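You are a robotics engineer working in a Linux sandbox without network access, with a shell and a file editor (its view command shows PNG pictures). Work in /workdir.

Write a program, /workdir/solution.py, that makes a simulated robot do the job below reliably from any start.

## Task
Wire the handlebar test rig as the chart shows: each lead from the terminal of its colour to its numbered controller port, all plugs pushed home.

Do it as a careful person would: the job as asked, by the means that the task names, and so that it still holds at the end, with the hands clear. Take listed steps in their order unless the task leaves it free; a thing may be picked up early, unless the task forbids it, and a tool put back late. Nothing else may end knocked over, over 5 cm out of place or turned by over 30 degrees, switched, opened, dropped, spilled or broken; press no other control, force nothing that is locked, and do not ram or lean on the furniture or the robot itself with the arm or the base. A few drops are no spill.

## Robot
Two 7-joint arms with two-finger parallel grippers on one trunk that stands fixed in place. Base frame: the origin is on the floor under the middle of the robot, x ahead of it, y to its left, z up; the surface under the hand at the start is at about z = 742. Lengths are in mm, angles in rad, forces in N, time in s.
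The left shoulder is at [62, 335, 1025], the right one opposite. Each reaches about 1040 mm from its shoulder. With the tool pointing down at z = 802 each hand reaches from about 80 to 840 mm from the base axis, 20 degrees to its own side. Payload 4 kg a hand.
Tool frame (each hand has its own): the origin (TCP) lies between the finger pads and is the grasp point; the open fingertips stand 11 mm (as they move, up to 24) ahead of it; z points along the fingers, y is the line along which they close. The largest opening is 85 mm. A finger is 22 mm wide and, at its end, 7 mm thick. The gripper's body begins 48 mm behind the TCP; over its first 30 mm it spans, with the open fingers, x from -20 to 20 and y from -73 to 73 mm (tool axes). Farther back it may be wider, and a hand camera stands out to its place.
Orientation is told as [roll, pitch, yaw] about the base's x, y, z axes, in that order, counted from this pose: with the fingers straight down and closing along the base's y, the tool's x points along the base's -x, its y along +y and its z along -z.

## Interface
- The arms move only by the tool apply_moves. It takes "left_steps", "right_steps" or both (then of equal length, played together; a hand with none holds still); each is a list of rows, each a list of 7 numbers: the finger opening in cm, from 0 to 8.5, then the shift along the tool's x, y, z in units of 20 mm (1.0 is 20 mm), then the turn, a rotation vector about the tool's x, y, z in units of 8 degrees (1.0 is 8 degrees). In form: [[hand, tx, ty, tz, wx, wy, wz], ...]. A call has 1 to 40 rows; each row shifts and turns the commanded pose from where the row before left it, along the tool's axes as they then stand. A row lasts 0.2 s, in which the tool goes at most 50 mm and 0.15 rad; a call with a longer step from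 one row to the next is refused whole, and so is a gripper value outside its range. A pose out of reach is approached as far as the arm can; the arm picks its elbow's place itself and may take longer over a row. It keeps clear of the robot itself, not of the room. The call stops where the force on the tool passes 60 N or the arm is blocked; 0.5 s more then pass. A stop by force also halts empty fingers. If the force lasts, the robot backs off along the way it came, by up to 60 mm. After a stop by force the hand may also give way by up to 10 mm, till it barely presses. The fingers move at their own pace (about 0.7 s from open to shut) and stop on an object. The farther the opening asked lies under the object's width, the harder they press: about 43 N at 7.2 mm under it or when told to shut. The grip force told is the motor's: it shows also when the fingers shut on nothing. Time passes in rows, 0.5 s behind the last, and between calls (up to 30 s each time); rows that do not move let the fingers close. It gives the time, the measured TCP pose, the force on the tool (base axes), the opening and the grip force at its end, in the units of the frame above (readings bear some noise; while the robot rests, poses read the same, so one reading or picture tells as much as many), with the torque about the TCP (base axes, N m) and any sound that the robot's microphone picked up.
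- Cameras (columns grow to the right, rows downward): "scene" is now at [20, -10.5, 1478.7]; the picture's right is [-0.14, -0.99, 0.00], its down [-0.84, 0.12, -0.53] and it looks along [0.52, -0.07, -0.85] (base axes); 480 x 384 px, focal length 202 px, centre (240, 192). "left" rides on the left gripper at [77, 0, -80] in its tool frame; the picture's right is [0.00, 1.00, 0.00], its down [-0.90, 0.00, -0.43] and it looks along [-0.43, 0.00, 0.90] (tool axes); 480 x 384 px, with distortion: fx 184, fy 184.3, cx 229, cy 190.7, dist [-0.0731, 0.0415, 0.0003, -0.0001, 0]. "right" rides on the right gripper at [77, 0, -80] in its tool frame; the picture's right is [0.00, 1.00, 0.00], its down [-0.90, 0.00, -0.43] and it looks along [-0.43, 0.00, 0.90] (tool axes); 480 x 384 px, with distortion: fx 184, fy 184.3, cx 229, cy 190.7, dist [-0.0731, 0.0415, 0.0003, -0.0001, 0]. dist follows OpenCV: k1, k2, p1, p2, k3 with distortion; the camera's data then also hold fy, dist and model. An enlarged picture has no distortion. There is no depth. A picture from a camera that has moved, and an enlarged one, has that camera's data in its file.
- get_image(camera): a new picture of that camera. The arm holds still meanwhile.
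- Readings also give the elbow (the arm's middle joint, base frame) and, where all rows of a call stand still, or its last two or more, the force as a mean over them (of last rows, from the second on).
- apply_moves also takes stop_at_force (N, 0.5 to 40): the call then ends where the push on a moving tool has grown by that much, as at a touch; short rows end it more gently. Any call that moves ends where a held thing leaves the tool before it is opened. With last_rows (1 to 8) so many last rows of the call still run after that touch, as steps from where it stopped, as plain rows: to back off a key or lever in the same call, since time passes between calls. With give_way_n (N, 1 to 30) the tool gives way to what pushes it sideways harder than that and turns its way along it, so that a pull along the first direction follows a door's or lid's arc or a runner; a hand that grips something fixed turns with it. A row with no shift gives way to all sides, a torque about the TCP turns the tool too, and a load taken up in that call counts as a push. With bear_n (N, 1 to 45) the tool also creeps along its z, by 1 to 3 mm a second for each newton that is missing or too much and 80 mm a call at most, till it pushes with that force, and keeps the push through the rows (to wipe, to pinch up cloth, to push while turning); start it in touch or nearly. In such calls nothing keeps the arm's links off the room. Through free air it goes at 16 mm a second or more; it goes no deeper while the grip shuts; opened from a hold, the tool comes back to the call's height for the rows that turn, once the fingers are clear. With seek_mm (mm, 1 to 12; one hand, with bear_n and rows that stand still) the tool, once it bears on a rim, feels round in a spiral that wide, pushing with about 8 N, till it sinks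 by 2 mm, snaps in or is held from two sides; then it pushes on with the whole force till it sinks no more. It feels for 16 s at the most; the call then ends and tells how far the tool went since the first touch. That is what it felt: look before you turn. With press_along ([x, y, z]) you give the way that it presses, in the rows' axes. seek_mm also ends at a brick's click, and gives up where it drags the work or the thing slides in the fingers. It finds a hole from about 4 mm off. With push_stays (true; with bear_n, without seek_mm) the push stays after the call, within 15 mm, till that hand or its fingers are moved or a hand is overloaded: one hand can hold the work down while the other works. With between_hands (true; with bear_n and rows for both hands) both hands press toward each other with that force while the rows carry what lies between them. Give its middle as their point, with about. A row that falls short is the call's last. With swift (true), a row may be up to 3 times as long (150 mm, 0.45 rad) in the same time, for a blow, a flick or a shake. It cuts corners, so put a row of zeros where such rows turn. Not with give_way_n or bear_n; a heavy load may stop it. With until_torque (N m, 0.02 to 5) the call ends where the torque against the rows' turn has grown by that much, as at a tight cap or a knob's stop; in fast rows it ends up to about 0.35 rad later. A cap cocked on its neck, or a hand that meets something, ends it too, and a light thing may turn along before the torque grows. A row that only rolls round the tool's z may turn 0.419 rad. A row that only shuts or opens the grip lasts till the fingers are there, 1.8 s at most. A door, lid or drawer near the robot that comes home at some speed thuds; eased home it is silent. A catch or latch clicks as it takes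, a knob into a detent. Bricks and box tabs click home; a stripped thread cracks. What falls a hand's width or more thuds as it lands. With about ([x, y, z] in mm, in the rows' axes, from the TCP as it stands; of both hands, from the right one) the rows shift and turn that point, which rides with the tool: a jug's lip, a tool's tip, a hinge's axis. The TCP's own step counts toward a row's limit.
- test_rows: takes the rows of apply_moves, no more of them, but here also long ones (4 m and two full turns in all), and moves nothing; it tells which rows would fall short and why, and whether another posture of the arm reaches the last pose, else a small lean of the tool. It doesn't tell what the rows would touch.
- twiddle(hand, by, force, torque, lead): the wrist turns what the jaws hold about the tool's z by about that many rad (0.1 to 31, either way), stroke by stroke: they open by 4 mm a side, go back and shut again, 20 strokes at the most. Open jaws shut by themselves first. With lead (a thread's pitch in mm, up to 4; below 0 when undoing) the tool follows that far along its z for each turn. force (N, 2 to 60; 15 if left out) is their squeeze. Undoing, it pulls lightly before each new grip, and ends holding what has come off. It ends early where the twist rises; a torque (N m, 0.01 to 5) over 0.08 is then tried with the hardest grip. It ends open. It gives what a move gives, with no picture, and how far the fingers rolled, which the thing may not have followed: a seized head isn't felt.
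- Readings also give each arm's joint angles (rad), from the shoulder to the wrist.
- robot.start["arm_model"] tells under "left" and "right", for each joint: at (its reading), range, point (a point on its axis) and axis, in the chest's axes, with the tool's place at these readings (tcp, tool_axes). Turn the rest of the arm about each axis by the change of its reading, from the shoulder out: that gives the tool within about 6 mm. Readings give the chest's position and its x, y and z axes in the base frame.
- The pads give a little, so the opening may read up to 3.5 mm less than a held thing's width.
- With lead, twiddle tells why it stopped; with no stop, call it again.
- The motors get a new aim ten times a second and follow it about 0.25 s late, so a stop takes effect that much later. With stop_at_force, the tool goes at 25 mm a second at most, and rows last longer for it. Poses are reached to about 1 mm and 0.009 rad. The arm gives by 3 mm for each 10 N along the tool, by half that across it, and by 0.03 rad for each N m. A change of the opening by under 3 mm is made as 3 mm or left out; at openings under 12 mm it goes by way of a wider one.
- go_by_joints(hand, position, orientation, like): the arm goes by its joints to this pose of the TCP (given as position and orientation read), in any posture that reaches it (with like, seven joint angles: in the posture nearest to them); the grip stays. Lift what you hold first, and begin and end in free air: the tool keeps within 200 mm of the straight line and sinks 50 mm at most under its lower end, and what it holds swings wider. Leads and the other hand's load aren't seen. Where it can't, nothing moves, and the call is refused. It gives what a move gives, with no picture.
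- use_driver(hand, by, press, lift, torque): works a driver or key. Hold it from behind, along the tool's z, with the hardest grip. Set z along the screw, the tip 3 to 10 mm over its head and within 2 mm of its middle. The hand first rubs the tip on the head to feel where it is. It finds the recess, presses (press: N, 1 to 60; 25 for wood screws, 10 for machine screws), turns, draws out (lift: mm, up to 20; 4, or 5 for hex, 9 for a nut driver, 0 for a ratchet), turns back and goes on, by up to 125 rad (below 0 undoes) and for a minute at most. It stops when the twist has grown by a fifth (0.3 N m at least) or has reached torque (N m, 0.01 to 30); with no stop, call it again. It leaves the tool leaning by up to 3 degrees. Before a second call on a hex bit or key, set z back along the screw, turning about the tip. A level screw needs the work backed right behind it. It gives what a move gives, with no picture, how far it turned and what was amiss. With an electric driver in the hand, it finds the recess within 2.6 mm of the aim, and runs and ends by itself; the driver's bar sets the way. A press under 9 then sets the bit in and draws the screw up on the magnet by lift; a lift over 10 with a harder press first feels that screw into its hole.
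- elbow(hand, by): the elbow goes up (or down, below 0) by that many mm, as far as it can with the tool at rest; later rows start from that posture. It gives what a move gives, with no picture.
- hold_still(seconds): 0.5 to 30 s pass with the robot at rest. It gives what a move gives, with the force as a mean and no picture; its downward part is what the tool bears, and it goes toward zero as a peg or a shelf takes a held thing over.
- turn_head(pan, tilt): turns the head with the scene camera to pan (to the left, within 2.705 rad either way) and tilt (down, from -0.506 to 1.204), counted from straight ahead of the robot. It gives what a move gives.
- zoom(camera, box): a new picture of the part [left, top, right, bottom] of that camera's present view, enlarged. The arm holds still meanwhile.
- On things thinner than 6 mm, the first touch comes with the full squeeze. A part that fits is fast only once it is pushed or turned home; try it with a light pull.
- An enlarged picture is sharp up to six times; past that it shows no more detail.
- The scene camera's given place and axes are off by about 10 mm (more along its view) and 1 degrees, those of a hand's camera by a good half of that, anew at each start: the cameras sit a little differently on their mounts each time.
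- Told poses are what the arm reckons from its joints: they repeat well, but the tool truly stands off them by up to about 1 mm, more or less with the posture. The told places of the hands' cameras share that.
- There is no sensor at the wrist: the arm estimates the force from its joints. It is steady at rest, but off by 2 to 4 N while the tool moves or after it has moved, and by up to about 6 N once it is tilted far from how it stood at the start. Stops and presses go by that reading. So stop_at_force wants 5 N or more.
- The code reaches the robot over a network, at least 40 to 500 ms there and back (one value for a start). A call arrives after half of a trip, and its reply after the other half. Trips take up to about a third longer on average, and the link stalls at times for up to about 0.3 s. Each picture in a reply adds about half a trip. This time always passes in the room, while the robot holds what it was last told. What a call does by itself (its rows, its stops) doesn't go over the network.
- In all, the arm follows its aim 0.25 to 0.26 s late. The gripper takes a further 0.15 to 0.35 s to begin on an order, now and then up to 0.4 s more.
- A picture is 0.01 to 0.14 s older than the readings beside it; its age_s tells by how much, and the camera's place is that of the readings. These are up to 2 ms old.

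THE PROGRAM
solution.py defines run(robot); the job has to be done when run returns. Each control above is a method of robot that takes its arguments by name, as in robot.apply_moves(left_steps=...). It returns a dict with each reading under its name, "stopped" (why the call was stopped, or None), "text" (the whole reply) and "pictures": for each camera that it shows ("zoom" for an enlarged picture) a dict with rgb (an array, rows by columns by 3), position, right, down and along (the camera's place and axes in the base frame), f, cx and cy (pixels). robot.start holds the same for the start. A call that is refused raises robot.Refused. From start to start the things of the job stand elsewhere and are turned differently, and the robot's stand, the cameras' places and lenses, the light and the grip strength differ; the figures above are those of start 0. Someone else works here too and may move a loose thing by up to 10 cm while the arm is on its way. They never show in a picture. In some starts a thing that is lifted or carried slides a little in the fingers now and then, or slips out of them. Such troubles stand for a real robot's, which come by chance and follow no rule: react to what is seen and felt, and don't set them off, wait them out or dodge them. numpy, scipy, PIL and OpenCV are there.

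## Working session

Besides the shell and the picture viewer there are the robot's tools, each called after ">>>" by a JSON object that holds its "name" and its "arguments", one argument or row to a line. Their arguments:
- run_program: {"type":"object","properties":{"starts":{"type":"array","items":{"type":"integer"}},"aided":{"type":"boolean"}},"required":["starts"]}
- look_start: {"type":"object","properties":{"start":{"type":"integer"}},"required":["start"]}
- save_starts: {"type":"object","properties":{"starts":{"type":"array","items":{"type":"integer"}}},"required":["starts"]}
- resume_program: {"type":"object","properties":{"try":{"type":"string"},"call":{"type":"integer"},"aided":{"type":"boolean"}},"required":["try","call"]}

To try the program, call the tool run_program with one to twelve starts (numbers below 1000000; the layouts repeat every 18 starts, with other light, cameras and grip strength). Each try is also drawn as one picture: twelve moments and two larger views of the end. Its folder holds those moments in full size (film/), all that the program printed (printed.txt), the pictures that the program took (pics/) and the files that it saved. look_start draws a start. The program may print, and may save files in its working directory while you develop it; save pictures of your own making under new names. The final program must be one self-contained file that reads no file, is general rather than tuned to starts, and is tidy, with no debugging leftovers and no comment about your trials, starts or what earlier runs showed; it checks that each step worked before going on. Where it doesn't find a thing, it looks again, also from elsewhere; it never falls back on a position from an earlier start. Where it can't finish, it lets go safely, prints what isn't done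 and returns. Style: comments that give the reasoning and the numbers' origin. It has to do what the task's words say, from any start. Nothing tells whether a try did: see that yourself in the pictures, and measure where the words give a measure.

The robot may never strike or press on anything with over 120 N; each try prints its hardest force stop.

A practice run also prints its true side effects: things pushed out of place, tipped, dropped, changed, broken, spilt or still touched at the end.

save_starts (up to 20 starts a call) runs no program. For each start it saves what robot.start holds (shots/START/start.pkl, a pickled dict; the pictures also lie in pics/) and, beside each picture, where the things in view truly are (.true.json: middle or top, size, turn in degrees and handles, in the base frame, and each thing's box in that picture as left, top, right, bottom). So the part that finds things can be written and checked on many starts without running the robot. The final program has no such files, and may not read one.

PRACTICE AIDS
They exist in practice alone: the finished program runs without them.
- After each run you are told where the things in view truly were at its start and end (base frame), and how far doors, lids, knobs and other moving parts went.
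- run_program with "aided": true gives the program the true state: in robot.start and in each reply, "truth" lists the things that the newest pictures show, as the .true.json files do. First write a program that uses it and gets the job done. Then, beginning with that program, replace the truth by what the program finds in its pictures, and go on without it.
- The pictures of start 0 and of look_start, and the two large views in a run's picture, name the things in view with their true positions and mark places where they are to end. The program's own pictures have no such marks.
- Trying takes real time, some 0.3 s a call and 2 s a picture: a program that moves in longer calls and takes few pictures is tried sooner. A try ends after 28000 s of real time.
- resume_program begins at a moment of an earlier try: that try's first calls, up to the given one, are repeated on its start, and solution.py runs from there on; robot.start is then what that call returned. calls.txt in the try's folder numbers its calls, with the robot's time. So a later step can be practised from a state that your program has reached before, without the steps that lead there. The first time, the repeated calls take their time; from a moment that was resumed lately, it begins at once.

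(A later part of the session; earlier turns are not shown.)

```bash
cd /workdir && wc -l src/*.py && cat src/10_head.py src/50_arm.py
```

```text
   98 src/10_head.py
   86 src/20_view.py
  144 src/30_rig.py
  248 src/40_leads.py
  223 src/50_arm.py
  311 src/60_hand.py
  406 src/70_job.py
 1516 total
"""Wires the handlebar test rig as its chart shows.

The head camera finds the rig and reads the chart. All three cameras are then calibrated on the
rig's ten sockets, whose spacing is known. After that one step is repeated: look at the whole
bench, check the plugs that are in, and take the next loose plug to its socket. Each plug is
found again from close above before it is gripped, and measured between the fingers before it
is pushed in. Every step starts from fresh pictures, so a plug that slips or a lead that someone
moves is simply found again.

Lengths are in mm, angles in rad, forces in N. The sizes of rig, bench and leads were measured
in the cameras' pictures; those of the robot come from its description.
"""
import itertools
from collections import Counter
from contextlib import suppress
from dataclasses import dataclass

import cv2
import numpy as np
from scipy import ndimage
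from scipy.optimize import least_squares
from scipy.spatial.transform import Rotation

SIDE = {"left": 1, "right": -1}
UP = np.array([0.0, 0.0, 1.0])
BENCH_GUESS = 742.0         # the height given for the surface; only the first search uses it

# The sockets stand in one level row on the rig's front; this is how far each is left of port 3.
TERMINALS = {"white": 340.0, "red": 250.0, "green": 160.0, "blue": -160.0, "yellow": -250.0}
PORTS = {1: 68.0, 2: 34.0, 3: 0.0, 4: -34.0, 5: -68.0}
SOCKETS = {**TERMINALS, **PORTS}
COLOURS = tuple(TERMINALS)
SOCKET_HEIGHT = 42.0        # above the bench
SOCKET_RADIUS = 8.0         # of the dark disc round the hole

# A plug, along its axis from the middle of its body: steel pin, coloured body, black boot, cord.
PIN_TIP, BODY_FRONT, BODY_REAR, BOOT_END = 24.0, 14.0, -14.5, -24.0
PLUG_RADIUS = 6.0
HOME = PIN_TIP - BODY_FRONT     # how deep the pin is in when the body meets the socket
CORD_LENGTH = 420.0


class Trouble(Exception):
    """A step did not work out."""


class Missing(Trouble):
    """A closer look shows no plug where one seemed to lie."""

    def __init__(self, place):
        super().__init__("the plug is not where it seemed to be")
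        self.place = place


class Snagged(Trouble):
    """Something held the hand back, and it has returned to where that move began."""


def heading(yaw):
    return np.array([np.cos(yaw), np.sin(yaw), 0.0])


def leftward(yaw):
    return np.array([-np.sin(yaw), np.cos(yaw), 0.0])


def bearing(vector):
    return np.arctan2(vector[1], vector[0])


def wrap(angle):
    return (angle + np.pi) % (2 * np.pi) - np.pi


def apart(a, b):
    """The distance between points as seen from above."""
    return np.linalg.norm(a[..., :2] - b[..., :2], axis=-1)


@dataclass
class Rig:
    """Where the rig stands: the mouth of port 3, and the way that plugs go in.
    Its own coordinates are (inward, left, up); the leads lie at negative `inward`."""
    origin: np.ndarray
    yaw: float

    def point(self, inward, left, up=0.0):
        return self.origin + inward * heading(self.yaw) + left * leftward(self.yaw) + up * UP

    def socket(self, name):
        return self.point(0.0, SOCKETS[name])

    def local(self, points):
        return (points - self.origin) @ np.array([heading(self.yaw), leftward(self.yaw), UP]).T

    @property
    def bench(self):
        return self.origin[2] - SOCKET_HEIGHT


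# ---------------------------------------------------------------- moving

FINGERS_DOWN = np.diag([-1.0, 1.0, -1.0])       # the tool's axes at orientation [0, 0, 0]
CAMERA_PLACE = np.array([77.0, 0.0, -80.0])     # a hand's camera in the tool's axes; only for aiming zooms
CAMERA_AXES = np.array([[0.0, 1.0, 0.0], [-0.903, 0.0, -0.43], [-0.43, 0.0, 0.903]])
EASY_POSTURE = [-0.7, 0.35, -0.7, 1.6, 0.25, 1.3, 2.5]      # elbow up, each joint well inside its range


def tool_axes(yaw, pitch=0.0):
    return Rotation.from_euler("ZY", [yaw, pitch]).as_matrix() @ FINGERS_DOWN


class Arm:
    """One arm with its gripper and camera. A pose is (position, matrix of the tool's axes)."""

    def __init__(self, robot, name):
        self.robot, self.name = robot, name
        self.shoulder = np.array([62.0, SIDE[name] * 335.0, 1025.0])
        self.reply = robot.start
        self.aim = self.pose        # rows count from the commanded pose, not from the measured one
        self.jaws = 85.0
        self.mount = np.zeros(6)
        self.rig = None             # as this arm sees it, so that its own 1 mm of error cancels
        self.parked = False

    def read(self, what):
        return np.array(self.reply[f"{self.name}_{what}"], float)

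    @property
    def pose(self):
        return self.read("position"), Rotation.from_euler("xyz", self.read("orientation")).as_matrix() @ FINGERS_DOWN

    def rows(self, path, step, turn):
        """The path as rows of at most `step` and `turn`, in their units of 1 cm, 20 mm and 8 degrees."""
        rows = []
        position, axes = self.aim
        for goal, goal_axes in path:
            twist = Rotation.from_matrix(axes.T @ goal_axes).as_rotvec()
            count = int(max(np.linalg.norm(goal - position) / step, np.linalg.norm(twist) / turn)) + 1
            for _ in range(count):
                shift = axes.T @ (goal - position) / count
                rows.append([float(v) for v in (self.jaws / 10, *shift / 20, *np.degrees(twist) / count / 8)])
                axes = axes @ Rotation.from_rotvec(twist / count).as_matrix()
            position = goal
        return rows

    def can_follow(self, path):
        rows = self.rows(path, 150.0, 0.5)
        return len(rows) <= 40 and "fall short" not in self.robot.test_rows(**{f"{self.name}_steps": rows})["text"]

    def move(self, *path, step=40.0, jaws=None, **options):
        """Goes through the poses in straight lines, and tells whether it got to the last one."""
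        if jaws is not None:
            self.jaws = jaws
        self.parked = False
        rows = self.rows(path, step, 0.12)
        for first in range(0, len(rows), 40):
            self.reply = self.robot.apply_moves(**{f"{self.name}_steps": rows[first:first + 40]}, **options)
            if self.reply["stopped"] or "out of reach" in self.reply["text"]:
                self.aim = self.pose
                return False
        self.aim = path[-1]
        return True

    def shift(self, by, **options):
        return self.move((self.aim[0] + by, self.aim[1]), **options)

    def set_jaws(self, opening):
        self.move(self.aim, jaws=opening)

    def relax(self):
        """Aims at where the tool is, so that it pushes no more."""
        self.move(self.pose)

    def rise(self):
        """Goes up till no cord can hang on the fingers: a wired one reaches 230 mm over the bench.
        One that has caught on them is slackened and then tried harder, from a little farther back.
        At the worst that draws a plug, which is put in again."""
        for force in (10.0, 10.0, 20.0, 40.0):
            position, axes = self.aim
            if position[2] > BENCH_GUESS + 250:
                return
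            self.move((np.r_[position[:2], BENCH_GUESS + 260], axes), stop_at_force=force)
            if not self.reply["stopped"]:
                return
            log("  rise stopped", self.pose[0], self.read("wrist_force"))  #D
            self.move((position, axes), (position + [-25.0, 0.0, 5.0], axes), stop_at_force=10.0)
        raise Trouble("a cord holds the hand")

    def park(self):
        """Goes out of the head camera's view of bench and chart, and unwinds the arm if need be."""
        if self.parked:
            return
        self.rise()
        position, yaw = np.array([430.0, SIDE[self.name] * 430.0, 1030.0]), SIDE[self.name] * 0.45
        arrived = self.move((position, tool_axes(yaw)), step=48.0)
        if not arrived or np.abs(self.read("joint angles") - EASY_POSTURE).max() > 0.8:
            try:
                self.reply = self.robot.go_by_joints(hand=self.name, position=position.tolist(),
                                                     orientation=[0.0, 0.0, yaw], like=EASY_POSTURE)
                self.aim = self.pose if self.reply["stopped"] else (position, tool_axes(yaw))
            except self.robot.Refused:
                log("go_by_joints refused")  #D
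                self.move((position, tool_axes(yaw)))
        self.parked = True

    def look(self):
        return View(self.robot.get_image(camera=self.name)["pictures"][self.name], self.mount)

    def look_at(self, points):
        """An enlarged picture of the points."""
        position, axes = self.pose
        right, down, along = CAMERA_AXES @ axes.T
        whole = View(dict(self.robot.start["pictures"][self.name], position=position + axes @ CAMERA_PLACE,
                          right=right, down=down, along=along), self.mount)
        return View(self.robot.zoom(camera=self.name, box=whole.zoom_box(points))["pictures"]["zoom"], self.mount)


# ---------------------------------------------------------------- finding one's bearings

class Survey:
    """Finds the rig, reads the chart and calibrates all three cameras on the sockets. As told,
    the cameras are off by 5 to 10 mm, while a 4 mm pin has to meet its hole within about one."""

    def __init__(self, robot, arms):
        self.robot, self.arms = robot, arms
        self.scene_mount = np.zeros(6)
        rig = self.find_rig()
        self.chart = self.find_chart(rig)
        for arm in arms:
            self.calibrate(arm, rig)
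            arm.park()
            rig = arm.rig
        self.rig = Rig(np.mean([arm.rig.origin for arm in arms], axis=0), np.mean([arm.rig.yaw for arm in arms]))
        self.calibrate_scene()

    def scene_zoom(self, points):
        return View(self.robot.zoom(camera="scene", box=self.scene.zoom_box(points))["pictures"]["zoom"], self.scene_mount)

    def bench_views(self):
        """The bench in front of the rig, in two halves so that a cord is some three pixels wide."""
        return [self.scene_zoom([self.rig.point(inward, left, -SOCKET_HEIGHT) for inward in (-370, 50) for left in span])
                for span in ((-30, 480), (-440, 70))]

    def find_rig(self):
        for arm in self.arms:
            arm.park()
        for pan in (None, 0.0, 0.5, -0.5):
            if pan is not None:
                self.robot.turn_head(pan=pan, tilt=0.9)
            self.scene = View(self.robot.get_image(camera="scene")["pictures"]["scene"])
            rig = rough_rig(self.scene)
            if rig is not None:
                return rig
        raise Trouble("the rig is not to be seen")

    def chart_views(self, rig):
        """Views of the chart for as long as they are asked for: from the head, then from the hands."""
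        for width, top in ((280, 400), (380, 500), (200, 350)):
            yield self.scene_zoom([rig.point(inward, left, up) for inward, up in ((100, 0), (200, top))
                                   for left in (-width, width)])
        for arm in self.arms:
            arm.move((rig.point(-130, SIDE[arm.name] * 120, 300), tool_axes(rig.yaw, np.radians(-60))))
            view = arm.look()
            arm.park()
            yield view

    def find_chart(self, rig):
        """The first reading that two views agree on, or else the only one that there is."""
        readings = []
        for view in self.chart_views(rig):
            reading = read_chart(view, rig)
            log("chart", reading)  #D
            if reading in readings:
                return reading
            if reading is not None:
                readings.append(reading)
        if len(readings) != 1:
            raise Trouble("the chart can't be read")
        return readings[0]

    def calibrate(self, arm, rough):
        """Looks at the sockets with the hand turned about all three axes; only so can an error of
        the camera's mount be told from one of the rig's place."""
        # (aside from port 3, yaw, pitch and roll in degrees, distance). The wide views take in
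        # terminals as well, which settles which port is which, and they are clear of the handlebar
        # even if the rig is 100 mm nearer than it seems. The close ones need one of them first.
        wide = [(70, 0, -35, 0, 130), (110, 0, -30, 0, 150), (20, 0, -45, 0, 150)]
        close = [(40, 40, -25, 0, 90), (90, 5, -20, 25, 90), (90, 5, -20, -25, 90), (110, 0, -8, 0, 90), (140, -10, -45, 0, 90)]
        side, sightings, rig, miss = SIDE[arm.name], [], rough, np.inf
        for stations, enough, doubt in ((wide, 1, 90), (close * 2, 6, 16)):
            for aside, yaw, pitch, roll, distance in stations:
                turn = Rotation.from_euler("xyz", [roll, pitch, np.degrees(rig.yaw) + side * yaw], degrees=True)
                axes = turn.as_matrix() @ FINGERS_DOWN
                arm.move((rig.point(0, side * aside) - distance * axes[:, 2], axes), jaws=85.0)
                view = arm.look()
                if seen := find_sockets(view, rig, doubt):
                    sightings.append((view.picture, seen))
                    arm.mount, rig, miss = adjust(sightings, rough, rig_doubt=50.0, mount_doubt=6.0)
                    log("cal", arm.name, len(seen), arm.mount[:3], rig.origin, np.degrees(rig.yaw), miss)  #D
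                if len(sightings) == enough:
                    break
            if not sightings:
                break
        if len(sightings) < 3 or miss > 1.5:
            raise Trouble(f"the {arm.name} hand's camera does not find the sockets")
        arm.rig = rig

    def calibrate_scene(self):
        """Fits the head camera to the rig as the hands found it, from closer views if need be."""
        sightings = []
        for width in (None, 120, 240):
            views = self.bench_views() if width is None else [
                self.scene_zoom([self.rig.point(0, left - width), self.rig.point(0, left + width)]) for left in (170, -100)]
            sightings += [(view.picture, seen) for view in views if (seen := find_sockets(view, self.rig, 70))]
            if sum(len(seen) for _, seen in sightings) >= len(SOCKETS):
                break
        if sightings:       # without any, its told place has to do: the hands look again anyway
            self.scene_mount, _, _ = adjust(sightings, self.rig, rig_doubt=0.05, mount_doubt=12.0)
            self.scene = View(self.scene.picture, self.scene_mount)
        log("scene", [len(s) for _, s in sightings], self.scene_mount)  #D
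```

```bash
cd /workdir && cat src/60_hand.py
```

```text
# ---------------------------------------------------------------- handling a plug

FINGERTIP = 24.0        # how far the nearly shut fingertips stand ahead of the TCP
FINGER_HALF_WIDTH, FINGER_THICKNESS = 11.0, 7.0
GRIP_AT = -5.0          # along the plug: the fingers then end 8 mm short of the rig when it is home
JAWS = 22.0             # leaves 5 mm on each side of a plug, and still fits between two ports
# Heights of the fingertips above the bench: just over a lying plug; with a held plug well over
# those that are in; and for looking down, with the hand over the handlebar's height.
SKIM, CARRY, HOVER = 14.0, 70.0, 115.0
HANGING = CORD_LENGTH + 80      # height of the TCP from which a whole lead hangs free
LEANS = np.radians([0, 20, 35])


def lying_hold(height, dip=0.0):
    """The hold on a plug that lies flat, gripped with the fingertips so high above the bench."""
    return Hold(np.array([GRIP_AT, 0.0, FINGERTIP + height - PLUG_RADIUS]), dip)


class Hand(Arm):
    """An arm that takes, carries, plugs in and lays down. It grips from above, with its camera
    over the cord. With flip = pi it grips the other way round, which only serves for laying down."""

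    def __init__(self, robot, name):
        super().__init__(robot, name)
        self.floor = 0.5            # where the fingertips last met the bare bench, against where it is seen
        self.lying = lying_hold(1.0)

    @property
    def height(self):
        return self.pose[0][2] - FINGERTIP - self.rig.bench

    @property
    def holding(self):
        return self.jaws == 0 and self.read("opening") > 1.2        # a cord reads 2 to 3

    @property
    def snapped(self):
        return "snap" in str(self.reply.get("heard"))

    def over(self, plug, height, flip=0.0):
        """The pose for gripping the plug, with the fingertips so high above the bench."""
        return np.r_[plug.point(GRIP_AT)[:2], self.rig.bench + FINGERTIP + height], tool_axes(plug.yaw + flip)

    def beneath(self, colour):
        """Where the held plug would lie if it were set straight down."""
        position, axes = self.aim
        yaw = bearing(-axes[:, 0])
        return Plug(colour, position - GRIP_AT * heading(yaw), yaw)

    def raised(self, height):
        """The present pose, but with the fingertips so high above the bench."""
        return np.r_[self.aim[0][:2], self.rig.bench + FINGERTIP + height], self.aim[1]

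    def before(self, socket, hold, lean, depth, up=0.0):
        """The pose that puts the pin's tip so deep into the socket, in line with it. Leaning
        turns the hand about the plug's axis toward its own shoulder, which lengthens its reach."""
        axes = Rotation.from_euler("ZXY", [self.rig.yaw, -SIDE[self.name] * lean, -hold.dip]).as_matrix() @ FINGERS_DOWN
        return self.rig.point(depth, SOCKETS[socket], up) - axes @ hold.point(PIN_TIP), axes

    def aloft(self, point, up):
        """A pose high over a point. The hand points away from the shoulder and leans so that the wrist,
        310 mm behind the TCP, is 380 mm from it. Nearer, the upper arm would pass through the upright,
        and the arm would come down again wound up to the end of its first joint."""
        lean = np.arcsin(np.clip((apart(point, self.shoulder) - 380) / 310, 0, 0.84))
        return np.r_[point[:2], self.rig.bench + up], tool_axes(bearing(point - self.shoulder), -lean)

    def way_out(self, plug, spot, onward):
        """Up, till the whole lead has slid from under whatever lies on it. The plug first goes nose
        up and toward the rig, where a wired cord that rides on its tail is drawn straight down off
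        it. Then over to the spot, and on and down from there, which lays the lead out on top of all."""
        near_rig = self.rig.point(-55, self.rig.local(plug.centre)[1])
        spot = spot + 40 * heading(bearing(spot - self.shoulder))      # the cord hangs down that far behind the fingers
        return [self.aloft(near_rig, 180), self.aloft(near_rig - 70 * heading(self.rig.yaw), HANGING),
                self.aloft(spot, HANGING), self.aloft(spot + 200 * onward, HANGING - 220)]

    def way_to(self, socket, hold, lean):
        """Over the cords of the plugs that are in, then down with the pin 22 mm short of the
        socket: room for a plug that has slid forward in the fingers."""
        return [self.before(socket, hold, lean, depth, up) for depth, up in ((-65, 34), (-22, 34), (-22, 0))]

    def reach_for(self, socket, lean):
        """The poses that plugging in may call for. A plug that sits nose up takes the wrist
        farther out, and the arm has to aim well past home to push."""
        hold = lying_hold(1.0, dip=-0.1)
        return self.way_to(socket, hold, lean) + [self.before(socket, hold, lean, 35), self.before(socket, hold, lean, HOME, 30)]

    def can_grip(self, plug, flip=0.0, then=()):
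        """Whether the fingers clear the rig's base board (it juts out 15 mm), the camera clears
        the handlebar (45 mm in), and the arm reaches the plug and the poses that are to follow."""
        position, axes = self.over(plug, 1, flip)
        tips = position + np.array([[x, y, 0] for x in (-FINGER_HALF_WIDTH, FINGER_HALF_WIDTH)
                                    for y in (-JAWS / 2 - FINGER_THICKNESS, JAWS / 2 + FINGER_THICKNESS)]) @ axes.T
        if self.rig.local(tips)[:, 0].max() > -18 or self.rig.local(position + 105 * axes[:, 0])[0] > 25:
            return False
        return self.can_follow([self.over(plug, height, flip) for height in (HOVER, 1, CARRY)] + list(then))

    def gently(self, *path):
        """Moves with a stop at 8 N: twice the force reading's error, and no harm to a caught cord.
        Tilting the hand adds to that error, some 7 N a radian. After a stop it goes back the way it
        came, which slackens and unwinds that cord."""
        passed = [self.aim]
        for pose in path:
            tilt = np.linalg.norm(pose[1][:, 2] - self.aim[1][:, 2])
            arrived = self.move(pose, step=20.0, stop_at_force=float(8 + 7 * tilt))
            if self.reply["stopped"] or (pose is path[-1] and not arrived):
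                log("  stopped", self.reply["stopped"], self.rig.local(self.pose[0]), self.read("wrist_force"))  #D
                self.move(*reversed(passed), step=20.0, stop_at_force=15.0)
                raise Snagged("the hand was stopped on its way")
            passed.append(self.aim)
            if pose[0][2] > self.rig.bench + 160 and self.holding: self.robot.get_image(camera="scene")  #D

    def touch_down(self):
        """Lowers the fingers from close above till they touch, and tells at what height that is."""
        self.move(self.raised(-4), step=4.0, stop_at_force=5.0)
        if abs(self.height) < 2.0 and not self.holding:     # a cord under them would make it 4
            self.floor = self.height
        return self.height

    def look_down(self, point, yaw, level, aside=0.0):
        """A close plan of the surroundings of a point. With the hand 50 mm beyond it, the camera
        is nearly straight above it; but the fingers don't go over the rig."""
        lookout = np.r_[point[:2], self.rig.bench + FINGERTIP + HOVER] + 50 * heading(yaw) + aside * leftward(yaw)
        lookout -= max(0.0, self.rig.local(lookout)[0] + 10) * heading(self.rig.yaw)
        self.move((lookout, tool_axes(yaw)), jaws=JAWS, step=48.0)
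        middle = np.r_[point[:2], level]
        view = self.look_at(plane_grid(middle, heading(yaw), (-55, 55), leftward(yaw), (-55, 55), 110))
        return Plan([view], middle, yaw, (-110, 90), (-100, 100), 0.5)

    def looks_down(self, point, yaw, level):
        """Plans from above and, if asked for, from aside: a cord in the air then hides another part."""
        return (self.look_down(point, yaw, level, aside * SIDE[self.name]) for aside in (0.0, 45.0))

    def find_again(self, plug, flip):
        for plan in self.looks_down(plug.centre, plug.yaw + flip, self.rig.bench + PLUG_RADIUS):
            near = [found for found in plan.plugs(plug.colour)
                    if apart(found.centre, plug.centre) < 30 and abs(wrap(found.yaw - plug.yaw)) < 0.8]
            if near:        # a lead's two plugs may lie side by side, so nearness counts as well
                return max(near, key=lambda found: found.score - apart(found.centre, plug.centre) / 50), plan
        raise Missing(plug.centre)

    def come_down(self, plug, flip, plan, room):
        """Brings the open fingers over the plug. Where a cord is in their way, they come down
        shut at the nearest free place, slide over the plug and open there: that brushes it aside.
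        They go up to 12 mm too far at first, since a cord springs back."""
        length = (GRIP_AT - FINGER_HALF_WIDTH, GRIP_AT + FINGER_HALF_WIDTH)
        skim = self.floor + SKIM
        if plan.values(room, plug.patch(length, JAWS / 2 + FINGER_THICKNESS)).min() > 2:
            self.move(self.over(plug, CARRY, flip))
            self.gently(self.over(plug, skim + 4, flip))
            return
        shifts = plane_grid(np.zeros(3), heading(plug.yaw), (-45, 45), leftward(plug.yaw), (-45, 45), 3.0)
        for shift in sorted(shifts.reshape(-1, 3), key=np.linalg.norm):
            tips = plug.moved(shift).patch(length, FINGER_THICKNESS)
            if plan.values(room, tips).min() > 3.5 and self.rig.local(tips)[..., 0].max() < -25:
                log("  brush", shift[:2], self.floor)  #D
                self.move(self.over(plug.moved(shift), CARRY, flip), jaws=0.0)
                self.set_jaws(0.0)
                beyond = -12 * shift / max(np.linalg.norm(shift), 12)
                self.gently(*(self.over(plug.moved(by), skim, flip) for by in (shift, beyond, 0)))
                self.set_jaws(JAWS)
                self.look_in_hand()  #D
                return
        raise Trouble("there is no room for the fingers")

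    def grip(self, plug, height, flip):
        self.move(self.over(plug, height, flip), jaws=JAWS)
        self.set_jaws(0.0)
        self.lying = lying_hold(height)
        log("  grip", height, self.read("opening"))  #D

    def take(self, plug, flip=0.0):
        """Grips the plug and lifts it."""
        plug, plan = self.find_again(plug, flip)
        log("take", self.name, self.rig.local(plug.centre)[:2], np.degrees(plug.yaw), plug.score)  #D
        along, across = ((plan.grid - plug.centre) @ axis for axis in (heading(plug.yaw), leftward(plug.yaw)))
        itself = (np.abs(across) < 10) & (along > -45) & (along < PIN_TIP + 4)
        room = plan.room(np.maximum(plan.others[plug.colour], plan.maps[plug.colour] * ~itself), SOCKET_HEIGHT)
        self.come_down(plug, flip, plan, room)

        # The pads have to reach down to the plug's widest part. Standing on one cord, they still do.
        lowest = self.touch_down() + 1
        if lowest > PLUG_RADIUS + 1.5:
            log("  high", lowest)  #D
            raise Trouble("the fingers came down on something")
        self.grip(plug, lowest, flip)
        if self.read("opening") > 13.2 and lowest < 3:
            # The body is 12 to 13 mm wide, so a cord is caught beside it; from 4.5 mm up the pads miss that.
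            self.grip(plug, 4.5, flip)
        if not 11.0 < self.read("opening") < 14.0:
            raise Trouble("the fingers did not close on the plug")
        if not flip:
            self.see_hold(plug.colour)
        if plan.values(room, plug.patch((0, PIN_TIP), PLUG_RADIUS)).min() < 4:
            # A cord lies across its nose and would ride up on it, so the plug backs out first.
            log("  back out")  #D
            self.gently((self.aim[0] - 25 * heading(plug.yaw) + UP, self.aim[1]))
        self.gently(self.raised(CARRY))

    def look_in_hand(self):
        position, axes = self.pose
        return self.look_at(position + np.array([[x, y, 19.0] for x in (-55, 32) for y in (-20, 20)]) @ axes.T)

    def see_hold(self, colour):
        if not self.holding:
            raise Trouble("the plug has slipped from the fingers")
        hold = measure_hold(self.look_in_hand(), self.pose, self.lying, colour)
        if hold is None:
            raise Trouble("the plug is not cleanly in the fingers")
        return hold

    def depth(self, hold):
        """How far the pin's tip is past the rig's front."""
        position, axes = self.pose
        return self.rig.local(position + axes @ hold.point(PIN_TIP))[0]

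    def depth_in(self, colour, socket):
        """How deep the pin is in the socket, or 0 if it is elsewhere. The hold is measured anew, since
        the plug may have slid in the fingers; under load that is good to some 4 mm."""
        hold = self.see_hold(colour)
        position, axes = self.pose
        inward, left, up = self.rig.local(position + axes @ hold.point(PIN_TIP))
        log("  in", inward, left - SOCKETS[socket], up)  #D
        return inward if inward < HOME + 5 and np.hypot(left - SOCKETS[socket], up) < 5 else 0.0

    def push(self, socket, hold, lean):
        """Pushes straight in till the plug is home or will not go on, and tells whether it snapped.
        The arm gives like a spring, so each 5 mm of aim adds some 7 N. It also swerves and turns,
        which would jam the pin: each step makes up for that turn, and yields to the force across
        by the arm's own 0.3 mm a newton. The snap comes up to 2 mm before home, so one more step follows."""
        inward, aside, turn = heading(self.rig.yaw), np.zeros(3), np.eye(3)
        snapped = arrived = False
        for aim in np.arange(max(5, self.depth(hold) + 3), 41, 5):
            position, axes = self.before(socket, hold, lean, aim)
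            position += aside + (axes - turn @ axes) @ hold.point(PIN_TIP)
            moved = self.move((position, turn @ axes), step=3.0)
            force = self.read("wrist_force")
            log("  push", aim, self.depth(hold), -force @ inward, self.reply.get("heard"), force[1:], aside[1:], np.degrees(Rotation.from_matrix(turn).as_rotvec()))  #D
            snapped |= self.snapped
            on_the_rim = force @ inward < -12 and self.depth(hold) < 0.8
            if arrived or on_the_rim or not moved or not self.holding:
                break
            arrived = snapped or self.depth(hold) > HOME
            aside += 0.3 * (force - force @ inward * inward)
            turn = axes @ self.pose[1].T @ turn
        return snapped

    def seek(self, hold):
        """Feels round for the hole, then pushes with the 45 N that a plug takes at the most."""
        self.relax()
        self.reply = self.robot.apply_moves(**{f"{self.name}_steps": [[0.0] * 7] * 2},
                                            bear_n=45, seek_mm=5, press_along=hold.forward.tolist())
        self.aim = self.pose
        log("  seek", self.depth(hold), self.reply.get("heard"), self.reply["stopped"])  #D
        return self.snapped

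    def seat(self, colour, socket, lean):
        """Pushes the held plug home and lets go of it."""
        # Lining up a badly tilted plug would bring the hand to the bench, to the handlebar or out of
        # reach; and fingers that stand out past the body would meet the rig before it is home.
        hold = self.see_hold(colour)
        corners = np.array([[-FINGER_HALF_WIDTH, 0, z] for z in (-5, FINGERTIP)])
        if (not -0.25 < hold.dip < 0.4 or ((corners - hold.centre) @ hold.forward).max() > BODY_FRONT - 1
                or not self.can_follow([self.before(socket, hold, lean, 30)])):
            raise Trouble("the plug sits badly in the fingers")
        if self.depth(hold) < -6:
            self.gently(self.before(socket, hold, lean, -12))
        depth = HOME if self.push(socket, hold, lean) else self.depth_in(colour, socket)
        if depth < HOME - 1 and (depth > 3 or abs(hold.dip) < 0.12):    # a tilted plug's pin may be far off the hole
            depth = HOME if self.seek(hold) else self.depth_in(colour, socket)
        self.relax()
        if depth <= 3:
            raise Trouble("the pin does not find the hole")
        self.set_jaws(JAWS - 1)
        self.shift(-50 * self.aim[1][:, 2] - 5 * heading(self.rig.yaw), stop_at_force=10.0)
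        if depth < HOME - 1:        # it stays in; the next look finds it, and the nearer hand takes it anew
            raise Trouble("the plug sticks half way")

    def reseat(self, colour, socket, gap):
        """Grips a plug that stands out of its socket, where it is, and pushes it home."""
        lean = next((lean for lean in LEANS if self.can_follow(self.reach_for(socket, lean))), LEANS[-1])
        self.lying = lying_hold(1.0)
        position, axes = self.before(socket, self.lying, lean, HOME - gap)
        self.move((position - 45 * axes[:, 2], axes), jaws=JAWS - 2)
        self.gently((position, axes))
        self.set_jaws(0.0)
        self.seat(colour, socket, lean)

    def drag(self, cord, pull, flip):
        """Pinches a cord on the bench, draws it along low down, and lets go."""
        self.move(self.over(cord, HOVER, flip), self.over(cord, CARRY, flip), jaws=JAWS - 4)
        self.gently(self.over(cord, 12, flip))
        if self.touch_down() > 6:
            raise Trouble("the fingers came down on something")
        self.move(self.raised(self.height + 0.6))
        self.set_jaws(0.0)
        log("  cord", self.height, self.read("opening"))  #D
        if not self.holding:
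            raise Trouble("the fingers did not close on the cord")
        self.gently(self.over(cord, 5, flip), self.over(cord.moved(pull), 5, flip))
        self.let_go()

    def lower(self, spot, flip=0.0):
        """Brings what the hand holds close above a spot, with the fingers straight down."""
        self.gently(self.raised(max(self.height, CARRY)), self.over(spot, CARRY, flip), self.over(spot, 20, flip))

    def let_go(self):
        """Opens, wide enough for a plug that swings round to come free."""
        self.shift(UP)
        self.set_jaws(36.0 if self.holding else JAWS)
```

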